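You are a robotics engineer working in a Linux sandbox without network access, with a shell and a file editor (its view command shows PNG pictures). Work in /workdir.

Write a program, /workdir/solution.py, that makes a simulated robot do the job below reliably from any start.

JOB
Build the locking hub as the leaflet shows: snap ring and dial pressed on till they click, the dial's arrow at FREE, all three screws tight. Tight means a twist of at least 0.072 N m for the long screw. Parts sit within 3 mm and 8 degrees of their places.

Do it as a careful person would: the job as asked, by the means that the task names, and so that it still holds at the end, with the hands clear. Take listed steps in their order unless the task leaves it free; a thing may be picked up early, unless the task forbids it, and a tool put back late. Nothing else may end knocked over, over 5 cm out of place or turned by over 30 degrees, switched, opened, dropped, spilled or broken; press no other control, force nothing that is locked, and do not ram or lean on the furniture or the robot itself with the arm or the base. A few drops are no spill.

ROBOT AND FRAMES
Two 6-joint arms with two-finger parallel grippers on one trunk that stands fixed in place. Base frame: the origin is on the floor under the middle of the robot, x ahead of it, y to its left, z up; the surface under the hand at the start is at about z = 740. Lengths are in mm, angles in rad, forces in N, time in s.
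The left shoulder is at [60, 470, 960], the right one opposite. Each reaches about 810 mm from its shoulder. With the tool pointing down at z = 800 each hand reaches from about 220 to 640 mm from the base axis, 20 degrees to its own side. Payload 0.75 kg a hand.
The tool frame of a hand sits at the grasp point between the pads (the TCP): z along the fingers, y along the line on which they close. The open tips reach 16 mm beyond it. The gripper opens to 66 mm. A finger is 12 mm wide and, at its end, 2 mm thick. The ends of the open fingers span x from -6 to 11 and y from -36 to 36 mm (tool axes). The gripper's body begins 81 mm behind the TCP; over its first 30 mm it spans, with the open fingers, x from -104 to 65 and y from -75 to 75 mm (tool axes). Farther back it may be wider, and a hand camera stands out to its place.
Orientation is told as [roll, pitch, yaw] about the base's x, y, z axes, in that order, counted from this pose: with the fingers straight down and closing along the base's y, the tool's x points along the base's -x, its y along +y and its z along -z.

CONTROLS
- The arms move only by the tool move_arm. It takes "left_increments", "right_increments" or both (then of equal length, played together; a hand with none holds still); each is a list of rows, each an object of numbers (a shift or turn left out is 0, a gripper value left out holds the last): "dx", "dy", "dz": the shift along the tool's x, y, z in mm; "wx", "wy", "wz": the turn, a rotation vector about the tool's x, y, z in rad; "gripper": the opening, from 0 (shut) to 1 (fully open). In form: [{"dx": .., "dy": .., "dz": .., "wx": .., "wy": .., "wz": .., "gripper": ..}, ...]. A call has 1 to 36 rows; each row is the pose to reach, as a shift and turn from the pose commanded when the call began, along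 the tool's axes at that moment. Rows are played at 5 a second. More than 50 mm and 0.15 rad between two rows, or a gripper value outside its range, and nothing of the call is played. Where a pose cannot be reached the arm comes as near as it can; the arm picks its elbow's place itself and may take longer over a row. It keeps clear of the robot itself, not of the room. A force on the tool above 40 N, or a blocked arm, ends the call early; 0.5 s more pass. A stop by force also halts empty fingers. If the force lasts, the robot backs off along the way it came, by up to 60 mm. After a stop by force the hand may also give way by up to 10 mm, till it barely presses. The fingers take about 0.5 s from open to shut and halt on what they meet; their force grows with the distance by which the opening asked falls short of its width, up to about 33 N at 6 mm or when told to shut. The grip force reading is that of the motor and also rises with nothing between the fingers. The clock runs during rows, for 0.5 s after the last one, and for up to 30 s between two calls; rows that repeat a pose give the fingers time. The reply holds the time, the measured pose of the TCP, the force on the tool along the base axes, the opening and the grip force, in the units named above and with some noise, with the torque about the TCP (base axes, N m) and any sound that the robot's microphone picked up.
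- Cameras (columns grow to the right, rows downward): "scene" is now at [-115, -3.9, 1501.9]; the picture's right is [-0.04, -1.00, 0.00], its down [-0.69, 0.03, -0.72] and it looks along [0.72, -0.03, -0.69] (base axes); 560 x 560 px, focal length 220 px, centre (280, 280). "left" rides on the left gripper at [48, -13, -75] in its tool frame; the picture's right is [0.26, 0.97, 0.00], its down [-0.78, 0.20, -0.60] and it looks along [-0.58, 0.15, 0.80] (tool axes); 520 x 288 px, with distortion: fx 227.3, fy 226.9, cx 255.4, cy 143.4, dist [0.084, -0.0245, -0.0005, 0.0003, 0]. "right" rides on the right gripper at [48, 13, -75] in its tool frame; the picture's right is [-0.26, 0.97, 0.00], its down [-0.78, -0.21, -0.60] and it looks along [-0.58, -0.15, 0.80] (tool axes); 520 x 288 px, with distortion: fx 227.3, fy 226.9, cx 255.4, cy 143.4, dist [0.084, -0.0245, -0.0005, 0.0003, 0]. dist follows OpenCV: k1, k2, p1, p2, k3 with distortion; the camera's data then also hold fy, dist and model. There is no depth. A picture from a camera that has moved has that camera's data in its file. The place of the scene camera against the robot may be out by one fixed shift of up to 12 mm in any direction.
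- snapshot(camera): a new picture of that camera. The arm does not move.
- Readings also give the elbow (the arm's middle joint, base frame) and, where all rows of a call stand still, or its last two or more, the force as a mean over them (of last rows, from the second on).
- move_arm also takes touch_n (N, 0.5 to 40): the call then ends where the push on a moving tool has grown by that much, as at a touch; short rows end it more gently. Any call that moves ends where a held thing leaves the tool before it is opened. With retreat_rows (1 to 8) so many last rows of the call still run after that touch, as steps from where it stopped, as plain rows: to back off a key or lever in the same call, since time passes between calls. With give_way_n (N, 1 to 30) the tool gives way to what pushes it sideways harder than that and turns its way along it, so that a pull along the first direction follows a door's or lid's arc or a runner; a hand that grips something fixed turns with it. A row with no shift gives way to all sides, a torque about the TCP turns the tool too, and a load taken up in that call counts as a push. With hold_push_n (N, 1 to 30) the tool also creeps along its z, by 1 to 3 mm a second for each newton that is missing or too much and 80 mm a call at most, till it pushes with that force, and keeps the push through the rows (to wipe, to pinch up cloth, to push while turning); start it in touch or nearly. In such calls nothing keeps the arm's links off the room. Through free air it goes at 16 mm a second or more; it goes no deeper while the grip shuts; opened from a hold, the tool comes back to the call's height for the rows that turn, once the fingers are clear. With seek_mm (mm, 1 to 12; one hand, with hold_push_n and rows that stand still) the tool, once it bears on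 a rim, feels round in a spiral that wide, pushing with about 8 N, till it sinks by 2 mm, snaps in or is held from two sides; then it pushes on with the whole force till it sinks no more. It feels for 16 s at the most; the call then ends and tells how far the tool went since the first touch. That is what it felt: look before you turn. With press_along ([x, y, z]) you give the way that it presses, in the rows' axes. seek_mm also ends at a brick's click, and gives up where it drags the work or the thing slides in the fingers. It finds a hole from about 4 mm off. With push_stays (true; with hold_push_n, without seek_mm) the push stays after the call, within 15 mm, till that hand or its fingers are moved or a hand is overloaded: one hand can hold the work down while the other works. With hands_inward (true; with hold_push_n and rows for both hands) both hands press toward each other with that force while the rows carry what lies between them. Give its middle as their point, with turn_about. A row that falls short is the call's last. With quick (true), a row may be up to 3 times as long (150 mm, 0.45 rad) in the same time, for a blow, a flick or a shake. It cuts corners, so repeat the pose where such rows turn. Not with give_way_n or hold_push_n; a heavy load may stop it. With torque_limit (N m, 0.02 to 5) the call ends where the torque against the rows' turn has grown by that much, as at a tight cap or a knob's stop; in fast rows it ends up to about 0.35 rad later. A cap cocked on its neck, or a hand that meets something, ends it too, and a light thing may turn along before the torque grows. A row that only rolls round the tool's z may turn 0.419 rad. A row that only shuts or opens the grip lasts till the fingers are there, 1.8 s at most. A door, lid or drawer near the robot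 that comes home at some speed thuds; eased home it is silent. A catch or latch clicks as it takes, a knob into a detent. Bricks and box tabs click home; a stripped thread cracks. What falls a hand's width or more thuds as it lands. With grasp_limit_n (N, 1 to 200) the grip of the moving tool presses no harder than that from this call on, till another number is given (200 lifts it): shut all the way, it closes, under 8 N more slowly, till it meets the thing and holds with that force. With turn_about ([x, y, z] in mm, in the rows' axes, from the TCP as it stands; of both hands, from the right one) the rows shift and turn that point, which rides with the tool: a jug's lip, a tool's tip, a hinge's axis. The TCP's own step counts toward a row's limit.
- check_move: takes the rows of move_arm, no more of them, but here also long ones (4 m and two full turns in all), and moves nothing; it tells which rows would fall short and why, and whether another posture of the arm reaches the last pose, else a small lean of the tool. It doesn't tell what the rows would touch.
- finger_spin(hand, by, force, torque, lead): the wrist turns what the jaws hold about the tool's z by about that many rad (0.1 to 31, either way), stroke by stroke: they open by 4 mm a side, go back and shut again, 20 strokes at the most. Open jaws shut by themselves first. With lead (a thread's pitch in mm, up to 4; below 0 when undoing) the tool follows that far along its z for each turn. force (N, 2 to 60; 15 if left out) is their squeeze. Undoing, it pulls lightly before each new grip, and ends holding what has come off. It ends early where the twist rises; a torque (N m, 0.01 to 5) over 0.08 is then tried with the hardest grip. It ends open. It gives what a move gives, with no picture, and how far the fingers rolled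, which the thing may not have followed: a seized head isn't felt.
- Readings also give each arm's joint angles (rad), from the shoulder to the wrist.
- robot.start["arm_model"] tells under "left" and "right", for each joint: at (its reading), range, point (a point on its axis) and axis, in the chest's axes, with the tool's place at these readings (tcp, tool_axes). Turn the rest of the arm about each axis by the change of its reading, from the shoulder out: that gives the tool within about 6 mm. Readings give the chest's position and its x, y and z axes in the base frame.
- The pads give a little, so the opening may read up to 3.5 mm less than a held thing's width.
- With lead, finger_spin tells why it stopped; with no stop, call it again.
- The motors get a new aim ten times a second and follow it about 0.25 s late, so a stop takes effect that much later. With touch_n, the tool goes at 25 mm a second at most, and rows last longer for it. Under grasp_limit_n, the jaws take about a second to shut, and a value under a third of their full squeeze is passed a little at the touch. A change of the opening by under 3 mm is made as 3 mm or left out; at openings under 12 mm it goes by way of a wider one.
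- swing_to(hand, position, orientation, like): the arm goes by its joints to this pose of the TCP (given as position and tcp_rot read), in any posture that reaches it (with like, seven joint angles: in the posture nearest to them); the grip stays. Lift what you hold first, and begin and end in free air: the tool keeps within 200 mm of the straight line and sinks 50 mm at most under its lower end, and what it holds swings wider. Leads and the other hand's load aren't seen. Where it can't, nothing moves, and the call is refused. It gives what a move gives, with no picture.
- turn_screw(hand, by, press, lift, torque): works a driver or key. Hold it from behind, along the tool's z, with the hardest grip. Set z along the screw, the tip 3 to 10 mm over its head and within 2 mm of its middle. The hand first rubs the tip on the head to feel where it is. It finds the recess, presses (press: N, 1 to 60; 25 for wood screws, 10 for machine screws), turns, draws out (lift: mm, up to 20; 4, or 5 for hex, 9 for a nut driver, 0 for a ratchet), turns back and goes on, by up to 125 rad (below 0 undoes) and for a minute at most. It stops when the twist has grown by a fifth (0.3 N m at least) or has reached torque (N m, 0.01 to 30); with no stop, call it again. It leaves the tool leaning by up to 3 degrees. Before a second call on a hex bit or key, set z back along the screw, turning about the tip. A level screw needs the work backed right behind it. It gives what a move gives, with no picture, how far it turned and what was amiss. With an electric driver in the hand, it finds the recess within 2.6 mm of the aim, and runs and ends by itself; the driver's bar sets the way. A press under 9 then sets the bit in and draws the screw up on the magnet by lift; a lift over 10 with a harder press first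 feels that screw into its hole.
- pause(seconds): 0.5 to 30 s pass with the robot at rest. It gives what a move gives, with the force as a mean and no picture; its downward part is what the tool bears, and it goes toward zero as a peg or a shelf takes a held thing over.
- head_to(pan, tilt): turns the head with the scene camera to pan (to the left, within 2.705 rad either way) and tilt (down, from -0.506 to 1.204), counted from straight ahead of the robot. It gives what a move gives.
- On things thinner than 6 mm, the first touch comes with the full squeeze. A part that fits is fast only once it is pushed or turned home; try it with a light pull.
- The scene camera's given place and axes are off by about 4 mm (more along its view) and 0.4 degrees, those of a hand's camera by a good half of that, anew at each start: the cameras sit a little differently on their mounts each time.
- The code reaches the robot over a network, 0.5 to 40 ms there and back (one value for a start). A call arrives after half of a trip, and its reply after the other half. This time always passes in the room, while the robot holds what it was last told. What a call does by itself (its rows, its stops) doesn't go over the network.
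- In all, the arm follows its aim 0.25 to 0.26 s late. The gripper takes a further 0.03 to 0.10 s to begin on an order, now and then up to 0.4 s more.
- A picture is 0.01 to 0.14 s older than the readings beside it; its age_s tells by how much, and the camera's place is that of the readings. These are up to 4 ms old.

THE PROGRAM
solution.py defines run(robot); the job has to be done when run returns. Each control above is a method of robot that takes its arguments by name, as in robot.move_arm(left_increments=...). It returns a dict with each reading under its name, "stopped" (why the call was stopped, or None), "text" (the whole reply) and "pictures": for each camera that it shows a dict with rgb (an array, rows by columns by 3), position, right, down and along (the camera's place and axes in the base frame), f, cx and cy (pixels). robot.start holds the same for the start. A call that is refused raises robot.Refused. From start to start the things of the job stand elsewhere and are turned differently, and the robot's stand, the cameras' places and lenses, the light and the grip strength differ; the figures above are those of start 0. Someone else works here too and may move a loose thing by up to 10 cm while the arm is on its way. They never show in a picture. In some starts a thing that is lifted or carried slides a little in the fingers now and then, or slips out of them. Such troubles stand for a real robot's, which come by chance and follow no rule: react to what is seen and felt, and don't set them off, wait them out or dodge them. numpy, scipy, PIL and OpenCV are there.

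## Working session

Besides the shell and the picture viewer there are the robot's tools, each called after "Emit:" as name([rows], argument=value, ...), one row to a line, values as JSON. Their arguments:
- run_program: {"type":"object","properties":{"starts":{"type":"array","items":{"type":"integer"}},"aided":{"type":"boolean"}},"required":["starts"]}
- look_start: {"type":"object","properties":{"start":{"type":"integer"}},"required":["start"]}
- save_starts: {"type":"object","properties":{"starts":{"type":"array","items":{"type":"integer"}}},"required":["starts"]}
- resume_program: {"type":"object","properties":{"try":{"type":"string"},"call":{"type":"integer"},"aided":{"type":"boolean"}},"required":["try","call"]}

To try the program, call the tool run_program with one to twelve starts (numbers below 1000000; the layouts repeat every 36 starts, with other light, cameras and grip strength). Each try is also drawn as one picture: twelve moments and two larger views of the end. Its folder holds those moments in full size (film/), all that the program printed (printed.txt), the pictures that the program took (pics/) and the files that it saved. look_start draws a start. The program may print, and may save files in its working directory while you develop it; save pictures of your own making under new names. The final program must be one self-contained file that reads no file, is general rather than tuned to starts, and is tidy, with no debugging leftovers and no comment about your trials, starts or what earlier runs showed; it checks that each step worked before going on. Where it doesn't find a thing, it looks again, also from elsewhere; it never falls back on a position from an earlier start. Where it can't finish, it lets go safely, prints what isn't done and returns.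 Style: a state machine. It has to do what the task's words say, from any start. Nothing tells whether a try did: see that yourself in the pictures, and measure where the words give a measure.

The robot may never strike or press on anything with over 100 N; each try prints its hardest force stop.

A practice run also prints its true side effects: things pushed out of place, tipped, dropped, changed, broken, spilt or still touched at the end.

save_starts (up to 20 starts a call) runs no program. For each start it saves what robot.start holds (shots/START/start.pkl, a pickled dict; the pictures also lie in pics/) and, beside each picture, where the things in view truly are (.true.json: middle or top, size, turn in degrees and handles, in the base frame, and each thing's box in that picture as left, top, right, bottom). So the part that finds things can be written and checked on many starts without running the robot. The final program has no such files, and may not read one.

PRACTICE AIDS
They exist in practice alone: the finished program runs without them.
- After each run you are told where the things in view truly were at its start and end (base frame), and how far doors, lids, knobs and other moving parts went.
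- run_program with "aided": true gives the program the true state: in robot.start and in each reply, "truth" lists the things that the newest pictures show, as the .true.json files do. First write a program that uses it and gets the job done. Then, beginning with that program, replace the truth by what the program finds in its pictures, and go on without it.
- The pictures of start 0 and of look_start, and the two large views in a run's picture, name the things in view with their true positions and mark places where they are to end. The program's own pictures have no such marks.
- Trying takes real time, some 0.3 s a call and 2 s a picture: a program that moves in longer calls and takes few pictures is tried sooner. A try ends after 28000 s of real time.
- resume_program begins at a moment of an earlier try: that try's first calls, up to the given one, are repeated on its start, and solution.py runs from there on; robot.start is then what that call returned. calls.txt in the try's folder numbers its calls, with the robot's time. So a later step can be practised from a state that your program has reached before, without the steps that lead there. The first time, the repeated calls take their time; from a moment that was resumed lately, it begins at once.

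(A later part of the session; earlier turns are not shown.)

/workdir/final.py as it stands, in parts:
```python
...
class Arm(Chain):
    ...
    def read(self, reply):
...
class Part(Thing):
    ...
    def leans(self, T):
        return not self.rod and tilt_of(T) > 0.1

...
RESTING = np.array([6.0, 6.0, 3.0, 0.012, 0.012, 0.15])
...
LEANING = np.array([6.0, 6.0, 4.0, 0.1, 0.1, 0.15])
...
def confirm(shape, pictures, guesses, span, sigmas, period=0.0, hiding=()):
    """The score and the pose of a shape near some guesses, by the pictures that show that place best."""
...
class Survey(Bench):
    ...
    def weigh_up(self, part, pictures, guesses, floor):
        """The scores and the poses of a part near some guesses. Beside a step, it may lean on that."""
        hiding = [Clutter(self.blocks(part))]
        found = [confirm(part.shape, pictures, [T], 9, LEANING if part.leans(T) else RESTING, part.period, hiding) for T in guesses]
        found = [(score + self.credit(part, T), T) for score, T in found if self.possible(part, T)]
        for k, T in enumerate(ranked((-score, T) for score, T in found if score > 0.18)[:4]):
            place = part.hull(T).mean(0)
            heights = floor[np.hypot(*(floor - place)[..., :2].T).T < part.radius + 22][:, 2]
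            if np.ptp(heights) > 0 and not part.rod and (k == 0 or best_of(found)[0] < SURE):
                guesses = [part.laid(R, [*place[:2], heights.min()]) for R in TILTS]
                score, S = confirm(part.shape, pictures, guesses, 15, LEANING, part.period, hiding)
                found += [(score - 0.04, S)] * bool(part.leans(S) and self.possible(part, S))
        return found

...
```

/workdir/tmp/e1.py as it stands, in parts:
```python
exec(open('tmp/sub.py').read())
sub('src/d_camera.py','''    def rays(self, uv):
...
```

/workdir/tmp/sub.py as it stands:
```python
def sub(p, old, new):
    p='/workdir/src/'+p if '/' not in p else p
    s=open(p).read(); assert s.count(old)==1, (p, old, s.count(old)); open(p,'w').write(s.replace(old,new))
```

```bash
cd /workdir; cat > tmp/e2.py <<'EOF'
exec(open('tmp/sub.py').read())
sub('src/i_survey.py','''        found = [confirm(part.shape, pictures, [T], 9, LEANING if part.leans(T) else RESTING, part.period, hiding) for T in guesses]
''','''        found = [confirm(part.shape, pictures, [T], 9, LEANING if part.leans(T) else RESTING, part.period, hiding)
                 for T in guesses]
''')
EOF
python3 tmp/e2.py; python3 strip.py; awk 'length > 130 {print FILENAME": "FNR": "$0}' final.py; sed -n 1,470p final.py
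```

```text
unused globals []
unused attrs []
2760 lines; longest 132 1
final.py: 2643:         odds = [(screw.prospect(self.driver_arc(arm, screw))[0], screw) for screw in self.slack_screws() if screw.cross is not None]
from copy import copy
from itertools import product

import cv2
import numpy as np
from scipy import ndimage
from scipy.optimize import least_squares
from scipy.spatial.distance import cdist
from scipy.spatial.transform import Rotation

UP = np.array([0.0, 0.0, 1.0])
TABLE = 740.0


# ---------------------------------------------------------------- geometry

def rot_x(a):
    c, s = np.cos(a), np.sin(a)
    return np.array([[1.0, 0, 0], [0, c, -s], [0, s, c]])


def rot_y(a):
    c, s = np.cos(a), np.sin(a)
    return np.array([[c, 0, s], [0, 1.0, 0], [-s, 0, c]])


def rot_z(a):
    c, s = np.cos(a), np.sin(a)
    return np.array([[c, -s, 0], [s, c, 0], [0, 0, 1.0]])


def rot_exp(w):
    return cv2.Rodrigues(np.asarray(w, float))[0]


def rot_log(R):
    return Rotation.from_matrix(R).as_rotvec()


def pose(p=(0, 0, 0), R=None):
    T = np.eye(4)
    T[:3, 3] = p
    if R is not None:
        T[:3, :3] = R
    return T


def inv(T):
    return pose(-T[:3, :3].T @ T[:3, 3], T[:3, :3].T)


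def apply(T, P):
    return np.asarray(P, float) @ T[:3, :3].T + T[:3, 3]


def carry(T, P):
    """Points in each of many poses."""
    return np.einsum("...ij,pj->...pi", T[..., :3, :3], P[:, :3]) + T[..., None, :3, 3]


def shifted(T, d):
    T = T.copy()
    T[..., :3, 3] += d
    return T


def twist(x):
    """The small motion given by a shift and a rotation vector."""
    return pose(x[:3], rot_exp(x[3:]))


def untwist(T):
    return np.r_[T[:3, 3], rot_log(T[:3, :3])]


def adjoint(T):
    """Carries small motions from the axes of frame T into the axes that T is given in."""
    R = T[:3, :3]
    return np.block([[R, np.cross(T[:3, 3], R.T).T], [np.zeros((3, 3)), R]])


def wrap(a, period=2 * np.pi):
    return (a + period / 2) % period - period / 2


def unit(v):
    return v / np.maximum(np.linalg.norm(v, axis=-1, keepdims=True), 1e-9)


def norm(v):
    return float(np.linalg.norm(v))


def ranked(options):
    """The choices of (cost, choice) pairs, the cheapest first."""
    return [choice for _, choice in sorted(options, key=lambda option: option[0])]


def best_of(options):
    """Of (score, choice) pairs, the one that scores highest."""
    return max(options, key=lambda option: option[0], default=(0.0, None))


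def polar(r, angle, z=0.0):
    return np.array([r * np.cos(angle), r * np.sin(angle), z])


def yaw_of(T):
    return np.arctan2(T[..., 1, 0] - T[..., 0, 1], T[..., 0, 0] + T[..., 1, 1])


def tilt_of(T):
    return np.arccos(np.clip(T[..., 2, 2], -1, 1))


def lying(T):
    return tilt_of(T) > 1.0


def first_of(flags):
    """The place of the first flag that is set, or their number."""
    return int(np.append(flags, True).argmax())


# ---------------------------------------------------------------- kinematics

TOOL_DOWN = np.diag([-1.0, 1.0, -1.0])
UPPER_ARM = np.array([59.55, 0.0, 300.0])
FOREARM = 300.0
HAND = 199.75
FULL_STRETCH, EASY_STRETCH = 598.0, 594.0
EASY_LOW = np.array([-2.9, -1.7, 0.2, -2.6, 0.2, -2.93])
EASY_HIGH = np.array([2.9, 1.19, 2.98, 2.6, 2.08, 2.93])
WRIST_SAG = 8e-3
STIFFNESS = np.array([60.0, 280.0, 270.0, 55.0, 110.0, 6.0])


def tool_axes(heading, lean):
    """Fingers pointing down and, by `lean`, forward along `heading`; they close on a level line."""
    return rot_z(heading) @ rot_y(-lean) @ TOOL_DOWN


def heading_of(T):
    return float(np.arctan2(-T[0, 1], T[1, 1]))


class Chain:
    """The joints of one arm.

    `offsets` holds what the six readings and the shoulder's place are out by, and `trim` the small motion
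    that is still to be added where the hand is at work.
    """

    def __init__(self, side):
        self.sign = 1.0 if side == "right" else -1.0
        self.shoulder = np.array([60.0, -470.0 * self.sign, 960.0])
        self.offsets, self.trim = np.zeros(9), np.eye(4)

    def nominal(self, q):
        A = rot_z(self.sign * q[0]) @ rot_y(q[1])
        elbow = self.shoulder + A @ UPPER_ARM
        A = A @ rot_y(q[2])
        wrist = elbow + FOREARM * A[:, 2]
        A = A @ rot_z(self.sign * q[3]) @ rot_y(q[4]) @ rot_z(self.sign * q[5])
        return pose(wrist + HAND * A[:, 2], A)

    def solve(self, T):
        """The joints that give nominal poses, or the stretched arm that comes nearest to them."""
        x, y, z = np.moveaxis(T[..., :3, 3] - HAND * T[..., :3, 2] - self.shoulder, -1, 0)
        upper, bend, d = norm(UPPER_ARM), np.arctan2(UPPER_ARM[0], UPPER_ARM[2]), np.sqrt(x * x + y * y + z * z)
        lift = np.arccos(np.clip((upper ** 2 + d * d - FOREARM ** 2) / (2 * upper * d), -1, 1))
        q0, q1 = np.arctan2(y, x), np.arctan2(np.hypot(x, y), z) - lift - bend
        q2 = np.arccos(np.clip((d * d - upper ** 2 - FOREARM ** 2) / (2 * upper * FOREARM), -1, 1)) + bend
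        c, s, cc, ss = np.cos(q0), np.sin(q0), np.cos(q1 + q2), np.sin(q1 + q2)
        forearm = np.array([[c * cc, s * cc, -ss], [-s, c, 0 * c], [c * ss, s * ss, cc]])
        M = np.einsum("ik...,...kj->ij...", forearm, T[..., :3, :3])
        return np.stack([self.sign * q0, q1, q2, self.sign * np.arctan2(M[1, 2], M[0, 2]),
                         np.arccos(np.clip(M[2, 2], -1, 1)), self.sign * np.arctan2(M[2, 1], -M[2, 0])], -1)

    def error(self, q):
        """True joints less read joints: the offsets, and the wrist giving under the hand's weight."""
        A = rot_y(q[1] + q[2]) @ rot_z(self.sign * q[3])
        moment = np.cross(A @ [np.sin(q[4]), 0, np.cos(q[4])], -UP)
        sag = WRIST_SAG * np.array([0, 0, 0, self.sign * moment @ A[:, 2], moment @ A[:, 1], 0])
        return self.offsets[:6] + sag

    def true_pose(self, q):
        return self.trim @ shifted(self.nominal(q + self.error(q)), self.offsets[6:])

    def as_drawn(self, T):
        """True poses as those of an arm whose shoulder is in its place."""
        return shifted(inv(self.trim) @ T, -self.offsets[6:])

    def joints(self, T):
        """The joint readings at which the tool truly has this pose."""
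        q = self.solve(self.as_drawn(T))
        return q - self.error(q - self.offsets[:6])

    def strain(self, q, point, force, torque):
        """How far the motors' aims must lead the joints to bear on a point of the tool (N and N m, base axes)."""
        T, load = self.nominal(q), np.zeros(6)
        for joint, nudge in enumerate(1e-5 * np.eye(6)):
            S = self.nominal(q + nudge)
            load[joint] = (apply(S, point) - apply(T, point)) @ force / 1000 + rot_log(S[:3, :3] @ T[:3, :3].T) @ torque
        return load / 1e-5 / STIFFNESS

    def azimuth(self, point):
        return float(np.arctan2(point[1] - self.shoulder[1], point[0] - self.shoulder[0]))

    def stretch(self, T):
        T = self.as_drawn(T)
        return np.linalg.norm(T[..., :3, 3] - HAND * T[..., :3, 2] - self.shoulder, axis=-1)

    def slack(self, T):
        """How far poses lie within the arm's easy range, in mm; below zero they lie outside."""
        q, stretch = self.solve(self.as_drawn(T)) - self.offsets[:6], self.stretch(T)
        joints = np.minimum(q - EASY_LOW, EASY_HIGH - q).min(-1)
        return np.minimum(np.minimum(FULL_STRETCH - stretch, stretch - 190.0), 200.0 * joints)

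    def raised(self, T, level):
        """A pose over T at this height at least, drawn toward the shoulder as far as the reach needs."""
        T = shifted(T, UP * max(level - T[2, 3], 0))
        inward = polar(-2.0, self.azimuth(T[:3, 3] - HAND * T[:3, 2]))
        while self.stretch(T) > FULL_STRETCH + 2.0:
            T = shifted(T, inward)
        return T

    def leant(self, T, point, give=0.0):
        """Pose T, tipped about a point of the tool as far as the reach needs, and by up to `give` to ease it."""
        centre = apply(T, point)
        R = rot_exp(polar(0.01, self.azimuth(centre) - np.pi / 2))
        for step in range(30):
            if self.stretch(T) < (EASY_STRETCH if 0.01 * (step + 0.5) < give else FULL_STRETCH + 3.0):
                break
            T = pose(centre + R @ (T[:3, 3] - centre), R @ T[:3, :3])
        return T


# ---------------------------------------------------------------- arms

OPENING = 66.0
ROW_KEYS = ("dx", "dy", "dz", "wx", "wy", "wz")
FRICTION = np.array([0.0022, 0.014, 0.006, 0.002, 0.003, 0.003])
REVERSAL = np.array([0.0008, 0.004, 0.002, 0.0015, 0.0015, 0.0015])
STICKING = np.array([0.004, 0.018, 0.015, 0.012, 0.015])
OUT_OF_REACH = "out of reach"
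PINCH = np.array([3.0, 0.0, 14.0])


class Trouble(Exception):
    """A step did not work out."""


class Arm(Chain):
    """Drives one arm to true poses.

    Each joint trails its motor's aim by a band of friction, so the aim leads in the way that the joint is
    to go. What is left of the miss after a free move goes into `command`, the pose believed commanded.
    """

    def __init__(self, robot, side):
        super().__init__(side)
        self.robot, self.side = robot, side
        self.mount, self.blank = nominal_mount(self.sign), None
        self.way = np.zeros(6)
        self.held, self.partner, self.heard = None, None, False
        self.rest = pose([300, -400 * self.sign, 980], tool_axes(0.2 * self.sign, 0))
        self.read(robot.start)
        self.goal = self.q.copy()
        self.command = self.nominal(self.q)

    def read(self, reply):
        roll, pitch, yaw = reply[self.side + "_tcp_rot"]
        self.q = self.solve(pose(reply[self.side + "_position"], rot_z(yaw) @ rot_y(pitch) @ rot_x(roll) @ TOOL_DOWN))
        self.tool = self.true_pose(self.q)
        self.width = float(reply[self.side + "_gripper_width"])
        self.squeeze = float(reply[self.side + "_finger_force"])
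        self.force = np.array(reply[self.side + "_wrist_force"], float)
        self.reply = reply
        self.heard |= any(line.startswith("heard") and ("snap" in line or "click" in line)
                          for line in reply["text"].splitlines())

    def rows(self, poses):
        """Poses as rows, whose turns run on past half a circle."""
        steps = [np.zeros(6)]
        for T in poses:
            step = untwist(inv(self.command) @ T)
            other_way = np.r_[step[:3], step[3:] - 2 * np.pi * unit(step[3:])]
            steps.append(min((step, other_way), key=lambda row: norm((row - steps[-1])[3:])))
        return [dict(zip(ROW_KEYS, map(float, step))) for step in steps[1:]]

    def can_follow(self, path):
        """Whether the robot finds a list of joint readings in reach, and clear of itself."""
        rows = self.rows([self.nominal(q) for q in path[::-1 - len(path) // 36][::-1]])
        return "fall short" not in self.robot.check_move(**{self.side + "_increments": rows})["text"]

    def play(self, aims, opening=None, **options):
        """Plays poses as rows; tells why they were stopped, if they were."""
        poses = [self.command]
        for T in aims:
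            step = untwist(inv(poses[-1]) @ T)
            n = int(np.ceil(max(norm(step[:3]) / 47.0, norm(step[3:]) / 0.14, 1e-6)))
            poses += [poses[-1] @ twist(step * k / n) for k in range(1, n)] + [T]
        for first in range(1, len(poses), 36):
            chunk = poses[first:first + 36]
            rows = self.rows(chunk)
            if opening is not None:
                rows[0]["gripper"] = float(np.clip(opening / OPENING, 0, 1))
            self.read(self.robot.move_arm(**{self.side + "_increments": rows}, **options))
            self.partner.read(self.reply)
            self.command = chunk[-1]
            stopped = self.reply["stopped"] or "as far as the arm can" in self.reply["text"] and OUT_OF_REACH
            if stopped:
                self.goal, self.command = self.q.copy(), self.nominal(self.q)
                return stopped
        return None

    def follow(self, path, opening=None, free=True, **options):
        """Runs through a list of joint readings. `free` tells that the tool touches nothing at the end."""
        aims, last = [], self.q if free else self.goal
        for q in path:
            turning = np.where(np.sign(q - last) == self.way, True, abs(q - last) > REVERSAL)
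            self.way, last = np.where(turning, np.sign(q - last), self.way), np.where(turning, q, last)
            aims.append(self.nominal(q + FRICTION * self.way))
        self.goal = path[-1]
        stopped = self.play(aims, opening, **options)
        if free and not stopped:
            here, wanted = self.nominal(self.q), self.nominal(self.goal)
            shift, turn = here[:3, 3] - wanted[:3, 3], rot_log(here[:3, :3] @ wanted[:3, :3].T)
            shift = np.clip(shift * (0.5 + 0.5 * abs(shift) / (abs(shift) + 3.0)), -8.0, 8.0)
            turn *= 0.4 + 0.5 * norm(turn) / (norm(turn) + 0.02)
            self.command = pose(self.command[:3, 3] + shift, rot_exp(turn) @ self.command[:3, :3])
        return stopped

    def line_path(self, start, end, speed):
        """Joint readings along a straight line, `speed` mm apart at most."""
        shift, turn = end[:3, 3] - start[:3, 3], rot_log(start[:3, :3].T @ end[:3, :3])
        n = int(np.ceil(max(norm(shift), 300.0 * norm(turn)) / speed - 1e-6))
        return [self.joints(pose(start[:3, 3] + shift * k / n, start[:3, :3] @ rot_exp(turn * k / n)))
                for k in range(1, n + 1)]

    @staticmethod
    def joint_path(start, end, speed=42.0):
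        """Joint readings from one posture to another, easing in and out."""
        n = int(np.ceil((abs(end - start) * [650, 650, 450, 300, 350, 300]).max() / speed)) + 2
        steps = np.cumsum(np.minimum(np.minimum(np.arange(1, n + 1), np.arange(n, 0, -1)), 3.0))
        return [start + (end - start) * s / steps[-1] for s in steps]

    def line(self, T, speed=20.0, opening=None, free=True, **options):
        path = self.line_path(self.tool if free else self.true_pose(self.goal), T, speed)
        return self.follow(path or [self.joints(T)], opening, free, **options)

    def miss(self, T, point):
        """By how much a point that rides on the tool is off the place where pose T would put it."""
        return apply(self.tool, point) - apply(T, point)

    def lead_in(self, T, point, drop, up):
        """A move of the joints that ends at a pose, coming down with a slight turn so that none of them sticks."""
        centre, turns = apply(T, point), [rot_exp(0.03 * unit(np.array(v) - 1.0)) for v in np.ndindex(3, 3, 3)]
        starts = np.array([pose(centre + up * drop + R @ (T[:3, 3] - centre), R @ T[:3, :3]) for R in turns])
        moves = self.joints(T) - np.array([self.joints(S) for S in starts])
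        slip = np.minimum(abs(moves[:, :5]) / STICKING, 1.3)
        overreach = np.maximum(self.stretch(starts) - FULL_STRETCH - 3.0, 0)
        return moves[(slip.min(1) + 0.2 * slip.mean(1) - overreach).argmax()]

    def approach(self, T, point, within, short=3.0, drop=14.0, up=UP):
        """Comes down toward a pose, again and again till a point of the tool stops close over its place.

        Gives the joint readings on this way as a function of the height over the pose.
        """
        q, move = self.joints(T), self.lead_in(T, point, drop, up)

        def way(height):
            return q - move * height / drop

        for k in range(6):
            if self.follow([way(1.1 * drop)] * 3 + [way(height) for height in np.linspace(drop, short, 6)[1:]]):
                raise Trouble("the hand met something on its way down")
            miss = self.miss(self.true_pose(self.goal), point)
            if norm(miss[:2]) < within + 0.1 * k and abs(miss[2]) < 1.0 + 0.3 * k:
                break
        return way

    def sink(self, T, point, until, most):
        """Goes down over a pose till a point of the tool is `until` over its place, or `most` N move it no farther."""
        height, push = self.miss(T, point)[2], 0.0
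        while height > until and push <= most:
            if push:
                stopped = self.press(shifted(T, UP * (height - 1.0)), point, -UP * push, rows=2)
            else:
                stopped = self.line(shifted(T, UP * max(height - 6.0, until - 3.0)), 2.5, free=False)
            before, height = height, self.miss(T, point)[2]
            if stopped:
                break
            push = max(push - 3.0, 0.0) if before - height > (0.7 if push else 2.5) else push + 3.0
        return height

    def relax(self):
        """Takes the load off the tool where it stands."""
        self.press(self.tool, PINCH, [0, 0, 0], rows=2)

    def rise(self, by):
        if self.line(self.raised(self.tool, self.tool[2, 3] + by), 6.0):
            raise Trouble("the hand did not come up freely")

    def press(self, T, point, force, torque=(0, 0, 0), rows=1, **options):
        """Aims at a pose, and beyond it by as much as gives this load at a point of the tool and no other."""
        self.goal = self.joints(T)
        lead = FRICTION * self.way + self.strain(self.goal, point, np.array(force, float), np.array(torque, float))
        start, aim = self.solve(self.command), self.goal + lead
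        return self.play([self.nominal(start + (aim - start) * k / rows) for k in range(1, rows + 1)], **options)

    def sweep(self, poses, point, force, **options):
        """Runs through poses while a point of the tool bears on something with this force."""
        aims = []
        for q in map(self.joints, poses):
            strain = self.strain(q, point, force, np.zeros(3))
            self.way, self.goal = np.sign(np.where(abs(q - self.goal) > REVERSAL, q - self.goal, strain)), q
            aims.append(self.nominal(q + strain + FRICTION * self.way * np.where(self.way * strain < 0, 0.6, 1.0)))
        return self.play(aims, **options)

    def draw(self, T, point, shift, push=4.0, most=6.0):
        """Draws a point of the tool gently from pose T by a level shift; with a push it follows what it bears on."""
        start, way, gone, pull = apply(self.tool, point), unit(shift), 0.0, 0.5
        while gone < norm(shift) and pull < most:
            ahead = shifted(T, way * (gone + 1.0) + UP * (self.miss(T, point)[2] * bool(push) - 1.0))
            if self.sweep([ahead] * 2, point, way * pull - UP * push):
                break
            before, gone = gone, way @ (apply(self.tool, point) - start)
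            pull = max(pull + 0.4 * (gone - before < 0.5) - 0.12 * max(gone - before - 6.0, 0), 0.5)

    def unwind(self):
        """If the wrist is straight, flipped or wound up, lifts the hand and swings the arm to its rest."""
        q = np.delete(self.reply[self.side + "_joint angles"], 2)
        if q[4] < 0.1 or abs(q[[3, 5]]).max() > 2.97:
            self.swing_to(np.clip(q - [0, 0.3, 0, 0, 0, 0], -2.97, 2.97))
            self.swing_to(self.joints(self.rest))

    def swing_to(self, q):
        T = self.nominal(q)
        angles = Rotation.from_matrix(T[:3, :3] @ TOOL_DOWN).as_euler("xyz")
        self.read(self.robot.swing_to(hand=self.side, position=T[:3, 3].tolist(), orientation=angles.tolist(),
                                      like=np.insert(q, 2, 0).tolist()))
        self.goal, self.command = q, T

    def grip(self, opening, rows=3, **options):
        return self.play([self.command] * rows, opening, **options)

    def set_trim(self, trim):
        self.trim = twist(untwist(trim))
        self.tool = self.true_pose(self.q)

    def holds(self):
        """Whether the part that was taken is still between the fingers; a screw may have slid from its head to its shank."""
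        if not self.held or self.squeeze < 4.0 or self.width < 2.5:
            return False
        return abs(self.width - self.held.width) < (5.0 if self.held.part.shape is SCREW else 2.0 + 0.1 * self.held.width)

    def sees(self, T, P):
        """Which points the camera would see past the open fingers from pose T."""
        return self.blank.clear(self.blank.pixels(apply(inv(T @ self.mount), P)))

    def hulls(self):
        """The corners of the fingers' pieces, and of those of the hand behind them."""
        fingers = [points for hull in FINGER_HULLS for points in on_fingers(hull, self.width)]
        return [apply(self.tool, points) for points in fingers + HAND_HULLS]

    def learn_camera(self):
        """Measures how the camera sits on the hand, by the open fingers in its picture."""
        score, mount = fit_mount(self.robot.snapshot(camera=self.side)["pictures"][self.side], self.sign, self.width)
```

```bash
cd /workdir; grep -n "^class Job" final.py; sed -n '/^class Job/,$p' final.py | head -420
```

```text
2043:class Job(Survey):
class Job(Survey):
    """The state machine. Each state is a method that returns the next one.

    part: what is being worked on. move: how it is taken next. attempt: the move that last brought it to the hub.
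    screw: the one that the driver is set on. cover_lifted: the cover has risen, and the screws that are in must draw it down.
    begun: all is ready for the leaflet's first step.
    """

    def __init__(self, robot):
        super().__init__(robot)
        self.part, self.move, self.attempt, self.screw = None, None, None, None
        self.post, self.driver_rest, self.cover_lifted, self.begun = np.zeros(3), None, False, False

    def progress(self):
        self.setbacks, self.attempt = 0, None

    # -- measuring

    def in_hand(self, arm, pictures, things=(), doubts=(), hiding=()):
        """Fits the held part, with whatever else is given; the first picture is from the holding hand."""
        part, grip, fits = arm.held.part, arm.tool @ pose(PINCH), []
        if not arm.holds():
            raise Trouble("the %s has left the fingers" % part.name)
        part.pose = arm.tool @ arm.held.pose
        doubts = {**dict(doubts), part: doubt(IN_HAND, part, grip) + doubt([0, 0, 0, 0, 0, 0.05])}
        for slides in (SLIDES, WIDE_SLIDES + SWIVELS * (part is self.driver)):
            starts = [grip @ twist([x, 0, z, 0, turn, 0]) @ inv(grip) @ part.pose for x, z, turn in slides]
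            fits += [Fit([*things, part], pictures, doubts, starts={part: start}, riding={part: pictures[0]}, hiding=hiding)
                     for start in starts]
            fit = max(fits, key=lambda fit: fit.score(part) + fit.score())
            if fit.score(part) > 0.5:
                break
        held = keep_turn(part, arm.mount @ fit.between(pictures[0], part), arm.held.pose)
        arm.held.pose, part.pose = held if fit.score(part) > UNSEEN else arm.held.pose, None
        return fit

    def take_bearings(self, arm):
        """Sets an arm's belief of its place by a look at the hub; tells whether the hub was seen."""
        other = arm.partner
        place = other.tool @ other.held.pose if other.held else self.part.pose
        hiding = [] if place is None else [Thing(self.part.shape, place)] * (self.part not in self.fitted)
        camera = self.locate(arm, arm.look(other), arm.q, 14, [6, 6, 6, 0.03, 0.03, 0.03], hiding)
        if camera is not None:
            self.calibrate()
            arm.set_trim(camera @ inv(arm.tool @ arm.mount))
        return camera is not None

    def watch(self, arm, target, unlike=None):
        """Takes the other hand to where it can watch this one at work on a point."""
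        eye = arm.partner
        for _ in range(3):
            self.travel(eye, self.posts(arm, target, unlike), OPENING)
            if self.take_bearings(eye):
                self.post = eye.tool[:3, 3]
                return
            unlike = apply(eye.tool, eye.mount[:3, 3])
        raise Trouble("the hub is not seen from the side")

    def watched(self, arm):
        return norm(arm.partner.tool[:3, 3] - self.post) < 15.0

    def stereo(self, arm, earlier=()):
        """Pictures of the hub from both hands, what it is known by, the doubts about all these, and the rest of it."""
        pictures, (marks, doubts, rest) = [arm.look(), *earlier, arm.partner.look(arm)], self.landmarks()
        doubts.update({picture: doubt(STILL if k else AT_HUB, picture, self.base.pose) for k, picture in enumerate(pictures)})
        return pictures, marks, doubts, rest

    def adopt(self, arm, fit, pictures, marks):
        """Takes over what a fit tells of the cameras' places and of the parts on the hub."""
        for hand, picture in ((arm, pictures[0]), (arm.partner, pictures[-1])):
            hand.set_trim(fit.poses[picture] @ inv(picture.pose) @ hand.trim)
        for mark in marks:
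            if fit.score(mark) > SEEN:
                mark.pose = fit.poses[mark]

    def sight(self, arm, earlier=()):
        """Measures the held part against the hub; tells how well it shows in all, and from the side."""
        pictures, marks, doubts, rest = self.stereo(arm, earlier)
        fit = self.in_hand(arm, pictures, marks, doubts, rest)
        self.adopt(arm, fit, pictures, marks)
        return fit.score(self.part), fit.score(self.part, pictures[-1])

    def first_sight(self, arm):
        """Measures the held part over its mate: from a second side too, if the first one does not tell enough."""
        target = self.goal(self.part, self.part.entry)[:3, 3]
        self.watch(arm, target)
        if self.part is self.driver or min(self.sight(arm)) < FAINT:
            earlier = arm.partner.look(arm)
            self.watch(arm, target, earlier.pose[:3, 3])
            if self.sight(arm, [earlier])[0] < UNSEEN:
                raise Trouble("the %s is not seen in the fingers" % self.part.name)

    def offset(self, T, height):
        """How far a pose of the part is from the one over its mate at this height."""
        return untwist(inv(self.goal(self.part, height, self.move.turn) @ self.part.nose) @ T @ self.part.nose)

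    # -- handling

    def holding_at(self, T):
        """The tool's pose that gives the held part this pose, or comes as near to that as the reach allows."""
        arm, held = self.move.arm, self.move.arm.held
        pivot = rot_log((held.pose @ self.move.grip)[:3, :3])
        noses = [pose(held.nose(), rot_exp(-share * pivot) @ held.pose[:3, :3]) for share in np.linspace(0, 1, 9)]
        poses = [arm.leant(T @ held.part.nose @ inv(nose), held.nose(), held.part.give) for nose in noses]
        return next((S for S in poses if arm.slack(S) > -20), poses[0])

    def aim(self, height):
        """The tool's pose with the held part over its mate, at a height over the flange."""
        return self.holding_at(self.goal(self.part, height, self.move.turn))

    def overlap(self):
        """How much deeper than planned the fingers hold the part."""
        return max(self.part.low - tips_height(inv(self.move.arm.held.pose)), 0)

    def lower(self, aside=(0, 0, 0)):
        """Lowers the held part on its mate as far as the fingers can follow it; tells its height over the flange."""
        arm, part = self.move.arm, self.part
        T = shifted(self.aim(part.entry), np.array(aside) - UP * part.entry)
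        return arm.sink(T, arm.held.nose(), part.free + self.overlap(), part.push)

    def enter(self):
        """Sets the held part on its mate till the pictures show it lined up and in; tells its height over the flange."""
        arm, part = self.move.arm, self.part
        depth, short = min(4.5, part.entry - part.free), 4.0 if part.rod else 3.0
        self.first_sight(arm)
        for k, nudge in enumerate(min(depth / 2, 1) * NUDGES):
            entry = part.entry + self.overlap() * (part.shape is COVER)
            T, point = shifted(self.aim(entry), rot_z(arm.azimuth(arm.tool[:3, 3])) @ nudge), arm.held.nose()
            way = arm.approach(T, point, 0.55, short)
            arm.follow([way(height) for height in np.linspace(short, -depth - 0.5, 5)[1:]], free=False)
            arm.sink(T, point, 1.5 - depth, 3.0)
            seen, _ = self.sight(arm)
            off = self.offset(arm.tool @ arm.held.pose, 0)
            play = 3.5 if part.rod and off[2] < entry - 2.5 else part.play + 0.12 * k
            if seen > UNSEEN and norm(off[:2]) < play and norm(off[3:5]) < part.sway:
                height = self.lower() if part.shape is PIN else off[2]
                if height < entry - depth + 2.7 or part is self.driver:
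                    return height
        raise Trouble("the %s does not go in" % part.name)

    def let_go(self, arm):
        """Opens the fingers round the held part, and takes the hand off it.

        If the cover comes up with the finger that was in its hole, it is gripped again; next time the finger is rocked free.
        """
        hold, part = arm.held, arm.held.part
        arm.relax()
        T, part.pose, arm.held = arm.tool, arm.tool @ hold.pose, None
        arm.grip(min(arm.width + 6, OPENING), 3)
        if part.clung:
            arm.line(T @ pose(PINCH, rot_y(0.22 * (-1) ** part.clung)) @ pose(-PINCH), 8.0, free=False)
        arm.rise(part.hull(part.pose)[:, 2].max() - tips_height(arm.tool) + 14)
        part.clung = part.clung + 1 if part.shape is COVER and self.clings(arm, hold) else 0
        if part.clung:
            arm.line(T, 5.0, free=False)
            arm.grip(0)
            part.pose, arm.held = None, hold
            raise Trouble("the cover clings to a finger")

    def clings(self, arm, hold):
        """Whether a part that was let go shows nearer to where the hand would carry it than to where it was left."""
        part, carried = hold.part, arm.tool @ hold.pose
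        guesses = [shifted(carried, -UP * 2) @ pose(R=R) for R in (np.eye(3), *TILTS[:8])]
        picture = arm.look()
        score, found = spot(part.shape, [picture], guesses, 6, LEANING, tries=5)
        return score > FAINT and found[2, 3] > (carried + part.pose)[2, 3] / 2

    def leave(self):
        """Lets the part go at the place on the table that it was brought to."""
        place = self.move.place
        self.let_go(self.move.arm)
        self.part.pose = pose([*self.part.pose[:2, 3], place[2, 3]], place[:3, :3])
        self.setbacks += 0.5

    # -- states: getting ready

    def prepare(self):
        """Measures the cameras and the arms, and finds everything."""
        for arm in self.arms:
            if not arm.learn_camera():
                self.overlook(arm, 260, 330)
                arm.learn_camera()
        first = self.find_base()
        for arm in (first, first.partner):
            self.gauge(arm, FAR_VIEWS, 25.0)
        self.survey()
        for arm in self.arms:
            self.gauge(arm, NEAR_VIEWS)
        return self.choose

    def fetch(self):
        """Tows the cover nearer if it will be out of reach, while the hub is still low enough for a hand to lean over it."""
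        cover = self.part = next(part for part in self.parts if part.shape is COVER)
        if cover.pose is not None and self.setbacks < 7 and not cover.leans(cover.pose):
            cover.pose = self.grounded(cover)
            worth = self.foreseen(cover).route(cover).worth
            self.move = self.shoving(cover) if worth < 0.3 else NO_MOVE
            if self.move.arm and self.move.worth > worth + 0.7:
                return self.close_in
        self.begun, self.setbacks = True, 0
        return self.choose

    def search(self):
        """Looks for what is missing: on the table, and then on the hub if it has been there."""
        self.survey()
        if self.part.pose is not None:
            return self.plan
        self.setbacks += 2
        return self.inspect if self.attempt else self.choose

    def choose(self):
        """Takes up the next step of the leaflet."""
        if not self.begun:
            return self.fetch
        self.part = next((part for part in self.parts if part not in self.fitted), None)
        if self.part is None or self.setbacks > PATIENCE:
            return self.finish
        unturned = [screw for screw in self.slack_screws() if screw in self.fitted and screw.owed > 0]
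        if self.cover_lifted and unturned:
            self.part = unturned[0]
            return self.run_down
        if self.part.shape is DIAL and (self.slack_screws() or self.driver_home is not None):
            self.part = next((screw for screw in self.slack_screws() if screw.cross is None), self.driver)
            if self.part is not self.driver:
                return self.run_down if self.part.owed > 0 else self.study
        if self.part.pose is None:
            return self.search
        if self.part is self.driver and self.driver.cross is None and self.slack_screws():
            return self.study
        on_hub = self.attempt and norm((self.part.pose - self.goal(self.part, 0))[:2, 3]) < 12 and not lying(self.part.pose)
        return self.inspect if on_hub else self.plan

    # -- states: taking a part

    def plan(self):
        """Chooses the hand and the grip."""
        part = self.part
        for arm in self.arms:
            arm.set_trim(np.eye(4))
        part.pose = self.grounded(part)
        part.low = part.lowest if self.in_store(part, part.pose) else max(part.lowest, 0.8)
        if part.shape is SCREW:
            part.mate = COVER
        if part is self.driver:
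            self.move = self.driver_move()
        elif lying(part.pose):
            ends = [part.pose, part.pose @ pose([0, 0, part.height], rot_x(np.pi))][:1 + (part.shape is PIN)]
            self.move, part.pose = max(((self.raising(part, T), T) for T in ends), key=lambda pair: pair[0].worth)
        else:
            self.move = self.route(part)
            if self.move.worth < -1 and part.shape is PIN:
                self.move = self.tight_route(part)
        loose = part.pose[2, 3] < FLANGE - 5 and part is not self.driver and not self.in_store(part, part.pose)
        if self.move.worth < -1 and loose:
            self.move = self.shoving(part)
        if self.move.worth < -1:
            self.doubt_place(part)
            raise Trouble("no hand can take the " + part.name)
        return self.close_in

    def way_up(self):
        """The direction from which the fingers come to the part."""
        return self.part.pose[:3, 2] if self.part.leans(self.part.pose) else UP

    def close_in(self):
        """Measures the part from beside it and from just over it."""
        part, arm, grip = self.part, self.move.arm, self.move.grip
        self.use(arm)
        self.travel(arm, self.vantage(arm, part, (part.pose @ grip)[:3, :3]), OPENING)
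        first, clutter, before = arm.look(), [Clutter(self.blocks(part))], part.pose
        sigmas = IN_HOLDER if part is self.driver else LEANING if part.leans(before) else RESTING
        score, found = spot(part.shape, [first], [before], 18, sigmas, part.period * (part.cross is None), hiding=clutter)
        if score < SEEN and not part.rod:
            hull = part.hull(before)
            leaning = spot_leaning(part, first, np.r_[hull.mean(0)[:2], hull[:, 2].min()], 14, clutter)
            score, found = leaning if leaning[0] > SEEN else (score, found)
        if score < FAINT:
            self.doubt_place(part, gone=True)
            raise Trouble("the %s is not where it was" % part.name)
        part.pose = keep_turn(part, found, before)
        change = untwist(inv(before) @ part.pose)
        if norm(change[3:]) > 0.2 or norm(change[:2]) > 10:
            self.setbacks += 1
            return self.plan if self.setbacks <= PATIENCE and self.begun else self.choose
        T, up = part.pose @ grip, self.way_up()
        self.travel(arm, shifted(T, up * ((part.hull(part.pose) @ up).max() - (apply(T, PAD) @ up).min() + 16)))
        second, ray = arm.look(), unit(part.pose[:3, 3] - first.pose[:3, 3])
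        doubts = {part: doubt(sigmas * [0.7, 0.7, 1, 1, 1, 0.6], part, pose(part.pose[:3, 3])),
                  first: doubt(STILL, first, part.pose)}
        starts = [{part: shifted(part.pose, ray * depth)} for depth in np.arange(-16, 17, 4)]
        starts += [{part: S, first: S @ inv(part.pose) @ first.pose}
                   for S in peaks(part.shape, second, [part.pose], 9, 2, clutter) if not part.rod]
        fit = max((Fit([part], [first, second], doubts, (6, 4, 2), start, hiding=clutter) for start in starts),
                  key=lambda fit: fit.score(first) + fit.score(second))
        if min(fit.score(first), fit.score(second)) < UNSEEN or fit.score() < FAINT:
            self.doubt_place(part)
            raise Trouble("the two views of the %s do not agree" % part.name)
        part.pose = keep_turn(part, fit.poses[part], part.pose)
        return self.pick if self.move.shift is None else self.shove

    def shove(self):
        """Moves a part with the shut fingertips to where a hand can take it: from its side, or the cover by a screw hole."""
        part, arm, shift = self.part, self.move.arm, self.move.shift
        T, way = part.pose @ self.move.grip, unit(shift)
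        self.travel(arm, shifted(T, UP * 20), 0.0)
        if part.shape is COVER:
            tip = fingertip(T[:3, :3])
            arm.approach(T, tip, 0.7, 5.0)
            arm.sink(T, tip, -8.0, 3.0)
            arm.draw(T, tip, shift)
            part.pose = towed(part.pose, apply(self.move.grip, tip), arm.miss(T, tip))
            arm.relax()
        else:
            arm.line(T, 5.0)
            arm.line(shifted(T, shift), 5.0, free=False)
            part.pose = shifted(part.pose, way * max(way @ arm.miss(T, PINCH) - SHOVE_GAP, 0))
            arm.line(shifted(arm.tool, -SHOVE_GAP * way), 4.0)
        arm.rise(30)
        self.setbacks += 1
        return self.choose

    def pick(self):
        """Takes the part and lifts it."""
        part, arm, grip = self.part, self.move.arm, self.move.grip
        T, flat, dragged = part.pose @ grip, lying(part.pose), self.move.dragged
        bearing = COVER_PUSHES if part.shape is COVER else [(0, 0, -4.0)] * bool(flat or part.low > part.lowest)
        span = 5.0 if flat and part.shape is SCREW else part.span
        arm.grip(part.opening, 1)
        way = arm.approach(T, PINCH, 0.8 if part.shape is COVER else 1.2, 8.0, 18.0, self.way_up())
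        arm.follow([way(height) for height in (6, 4, 2, 0)], free=not bearing)
        for force in bearing:
            arm.press(shifted(T, UP * (arm.miss(T, PINCH)[2] - 1.0)), PINCH, rot_z(heading_of(T)) @ force, rows=2)
            if arm.miss(T, PINCH)[2] < 0.3:
                break
        if arm.grip(0, grasp_limit_n=10.0 if dragged else part.squeeze):
            arm.grip(0)
        if bearing and not dragged:
            arm.relax()
        shallow = part.shape is COVER and arm.width < 39.6 and not dragged
        if abs(arm.width - span + 1.0) > np.clip(0.22 * span, 1.7, 3.5) + 2.5 * dragged or arm.squeeze < 4.0 or shallow:
            self.doubt_place(part)
            raise Trouble("the fingers missed the " + part.name)
        held = inv(arm.tool) @ part.pose
        held[1, 3] -= apply(held @ grip, PINCH)[1]
        lift, arm.held, part.pose = self.lift(part), Hold(part, held, arm.width), None
        part.leads, part.dropped = [], False
        if dragged:
            return self.drag
        if part is self.driver:
            self.driver_rest, part.cross, self.setbacks = (arm.q, held), None, self.setbacks + 1
            if self.move.place is not None:
                return self.ferry
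        arm.rise(lift)
        self.in_hand(arm, [arm.look()])
        return self.next_screw if part is self.driver else self.insert if self.move.place is None else self.set_down

    def drag(self):
        """Draws the part over the table to where it can be lifted."""
        arm = self.move.arm
        T = self.move.place @ inv(arm.held.pose)
        path = arm.line_path(arm.tool, shifted(T, UP * (arm.tool[2, 3] - 1.0 - T[2, 3])), 6.0)
        poses = np.array([arm.tool, *map(arm.true_pose, path)])
        arm.sweep(poses[1:first_of(arm.slack(poses) < min(arm.slack(arm.tool), 0) - 4.0)], PINCH, -UP * 4.0)
        self.move.place = pose(self.move.place[:3, 3], rot_z(yaw_of(arm.tool @ arm.held.pose)))
        self.leave()
        return self.choose

    def set_down(self):
        """Puts the part on the table, to be taken anew."""
        arm, place = self.move.arm, self.move.place
        self.use(arm)
        arm.set_trim(np.eye(4))
        self.travel(arm, self.holding_at(shifted(place, UP * 18)))
        self.in_hand(arm, [arm.look()])
        arm.sink(self.holding_at(place), arm.held.pose[:3, 3], -8.0, 3.0)
        self.leave()
        return self.choose

    # -- states: fitting a part

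    def insert(self):
        """Enters the held part and lowers it."""
        arm, part = self.move.arm, self.part
        part.presses, part.coaxed, arm.heard, self.attempt = 0, 0, False, self.move
        self.move.axes = (self.goal(part, 0, self.move.turn) @ self.move.grip)[:3, :3]
        self.travel(arm, self.aim(part.entry + 13))
        self.enter()
        if part.shape is SCREW:
            return self.feed
        if part.free < part.entry and part.shape is not PIN:
            self.lower()
        self.let_go(arm)
        return self.inspect

    def feed(self):
        """Takes a screw on through the body, drawing the cover's hole over the body's on the way."""
        arm, screw = self.move.arm, self.part
        arm.sink(self.aim(0), arm.held.pose[:3, 3], BODY_TOP + 10, 3.0)
        screw.mate = BASE
        for k in range(8):
            aside = polar(0.45 * k ** 0.5, 2.4 * k)
            arm.line(shifted(self.aim(BODY_TOP + 8), aside), 1.5, free=False)
            self.sight(arm)
            arm.line(shifted(self.aim(BODY_TOP + 3), aside), 1.5, free=False)
            if self.lower(aside) < BODY_TOP - 5:
                self.let_go(arm)
                return self.inspect
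        raise Trouble("the screw does not find the body's hole")

    def inspect(self):
        """Measures how the part sits on the hub."""
        self.move = self.attempt
        arm, part = self.move.arm, self.part
        home = self.goal(part, part.seat, self.move.turn)
        top, part.pose = apply(home, [0, 0, part.height]), home if part.pose is None else part.pose
        if not self.watched(arm):
            self.use(arm)
        self.travel(arm, watch_pose(arm, self.move.axes, top, 140 + part.radius, self.blocks()), OPENING)
        if not self.watched(arm):
            self.watch(arm, top)
```

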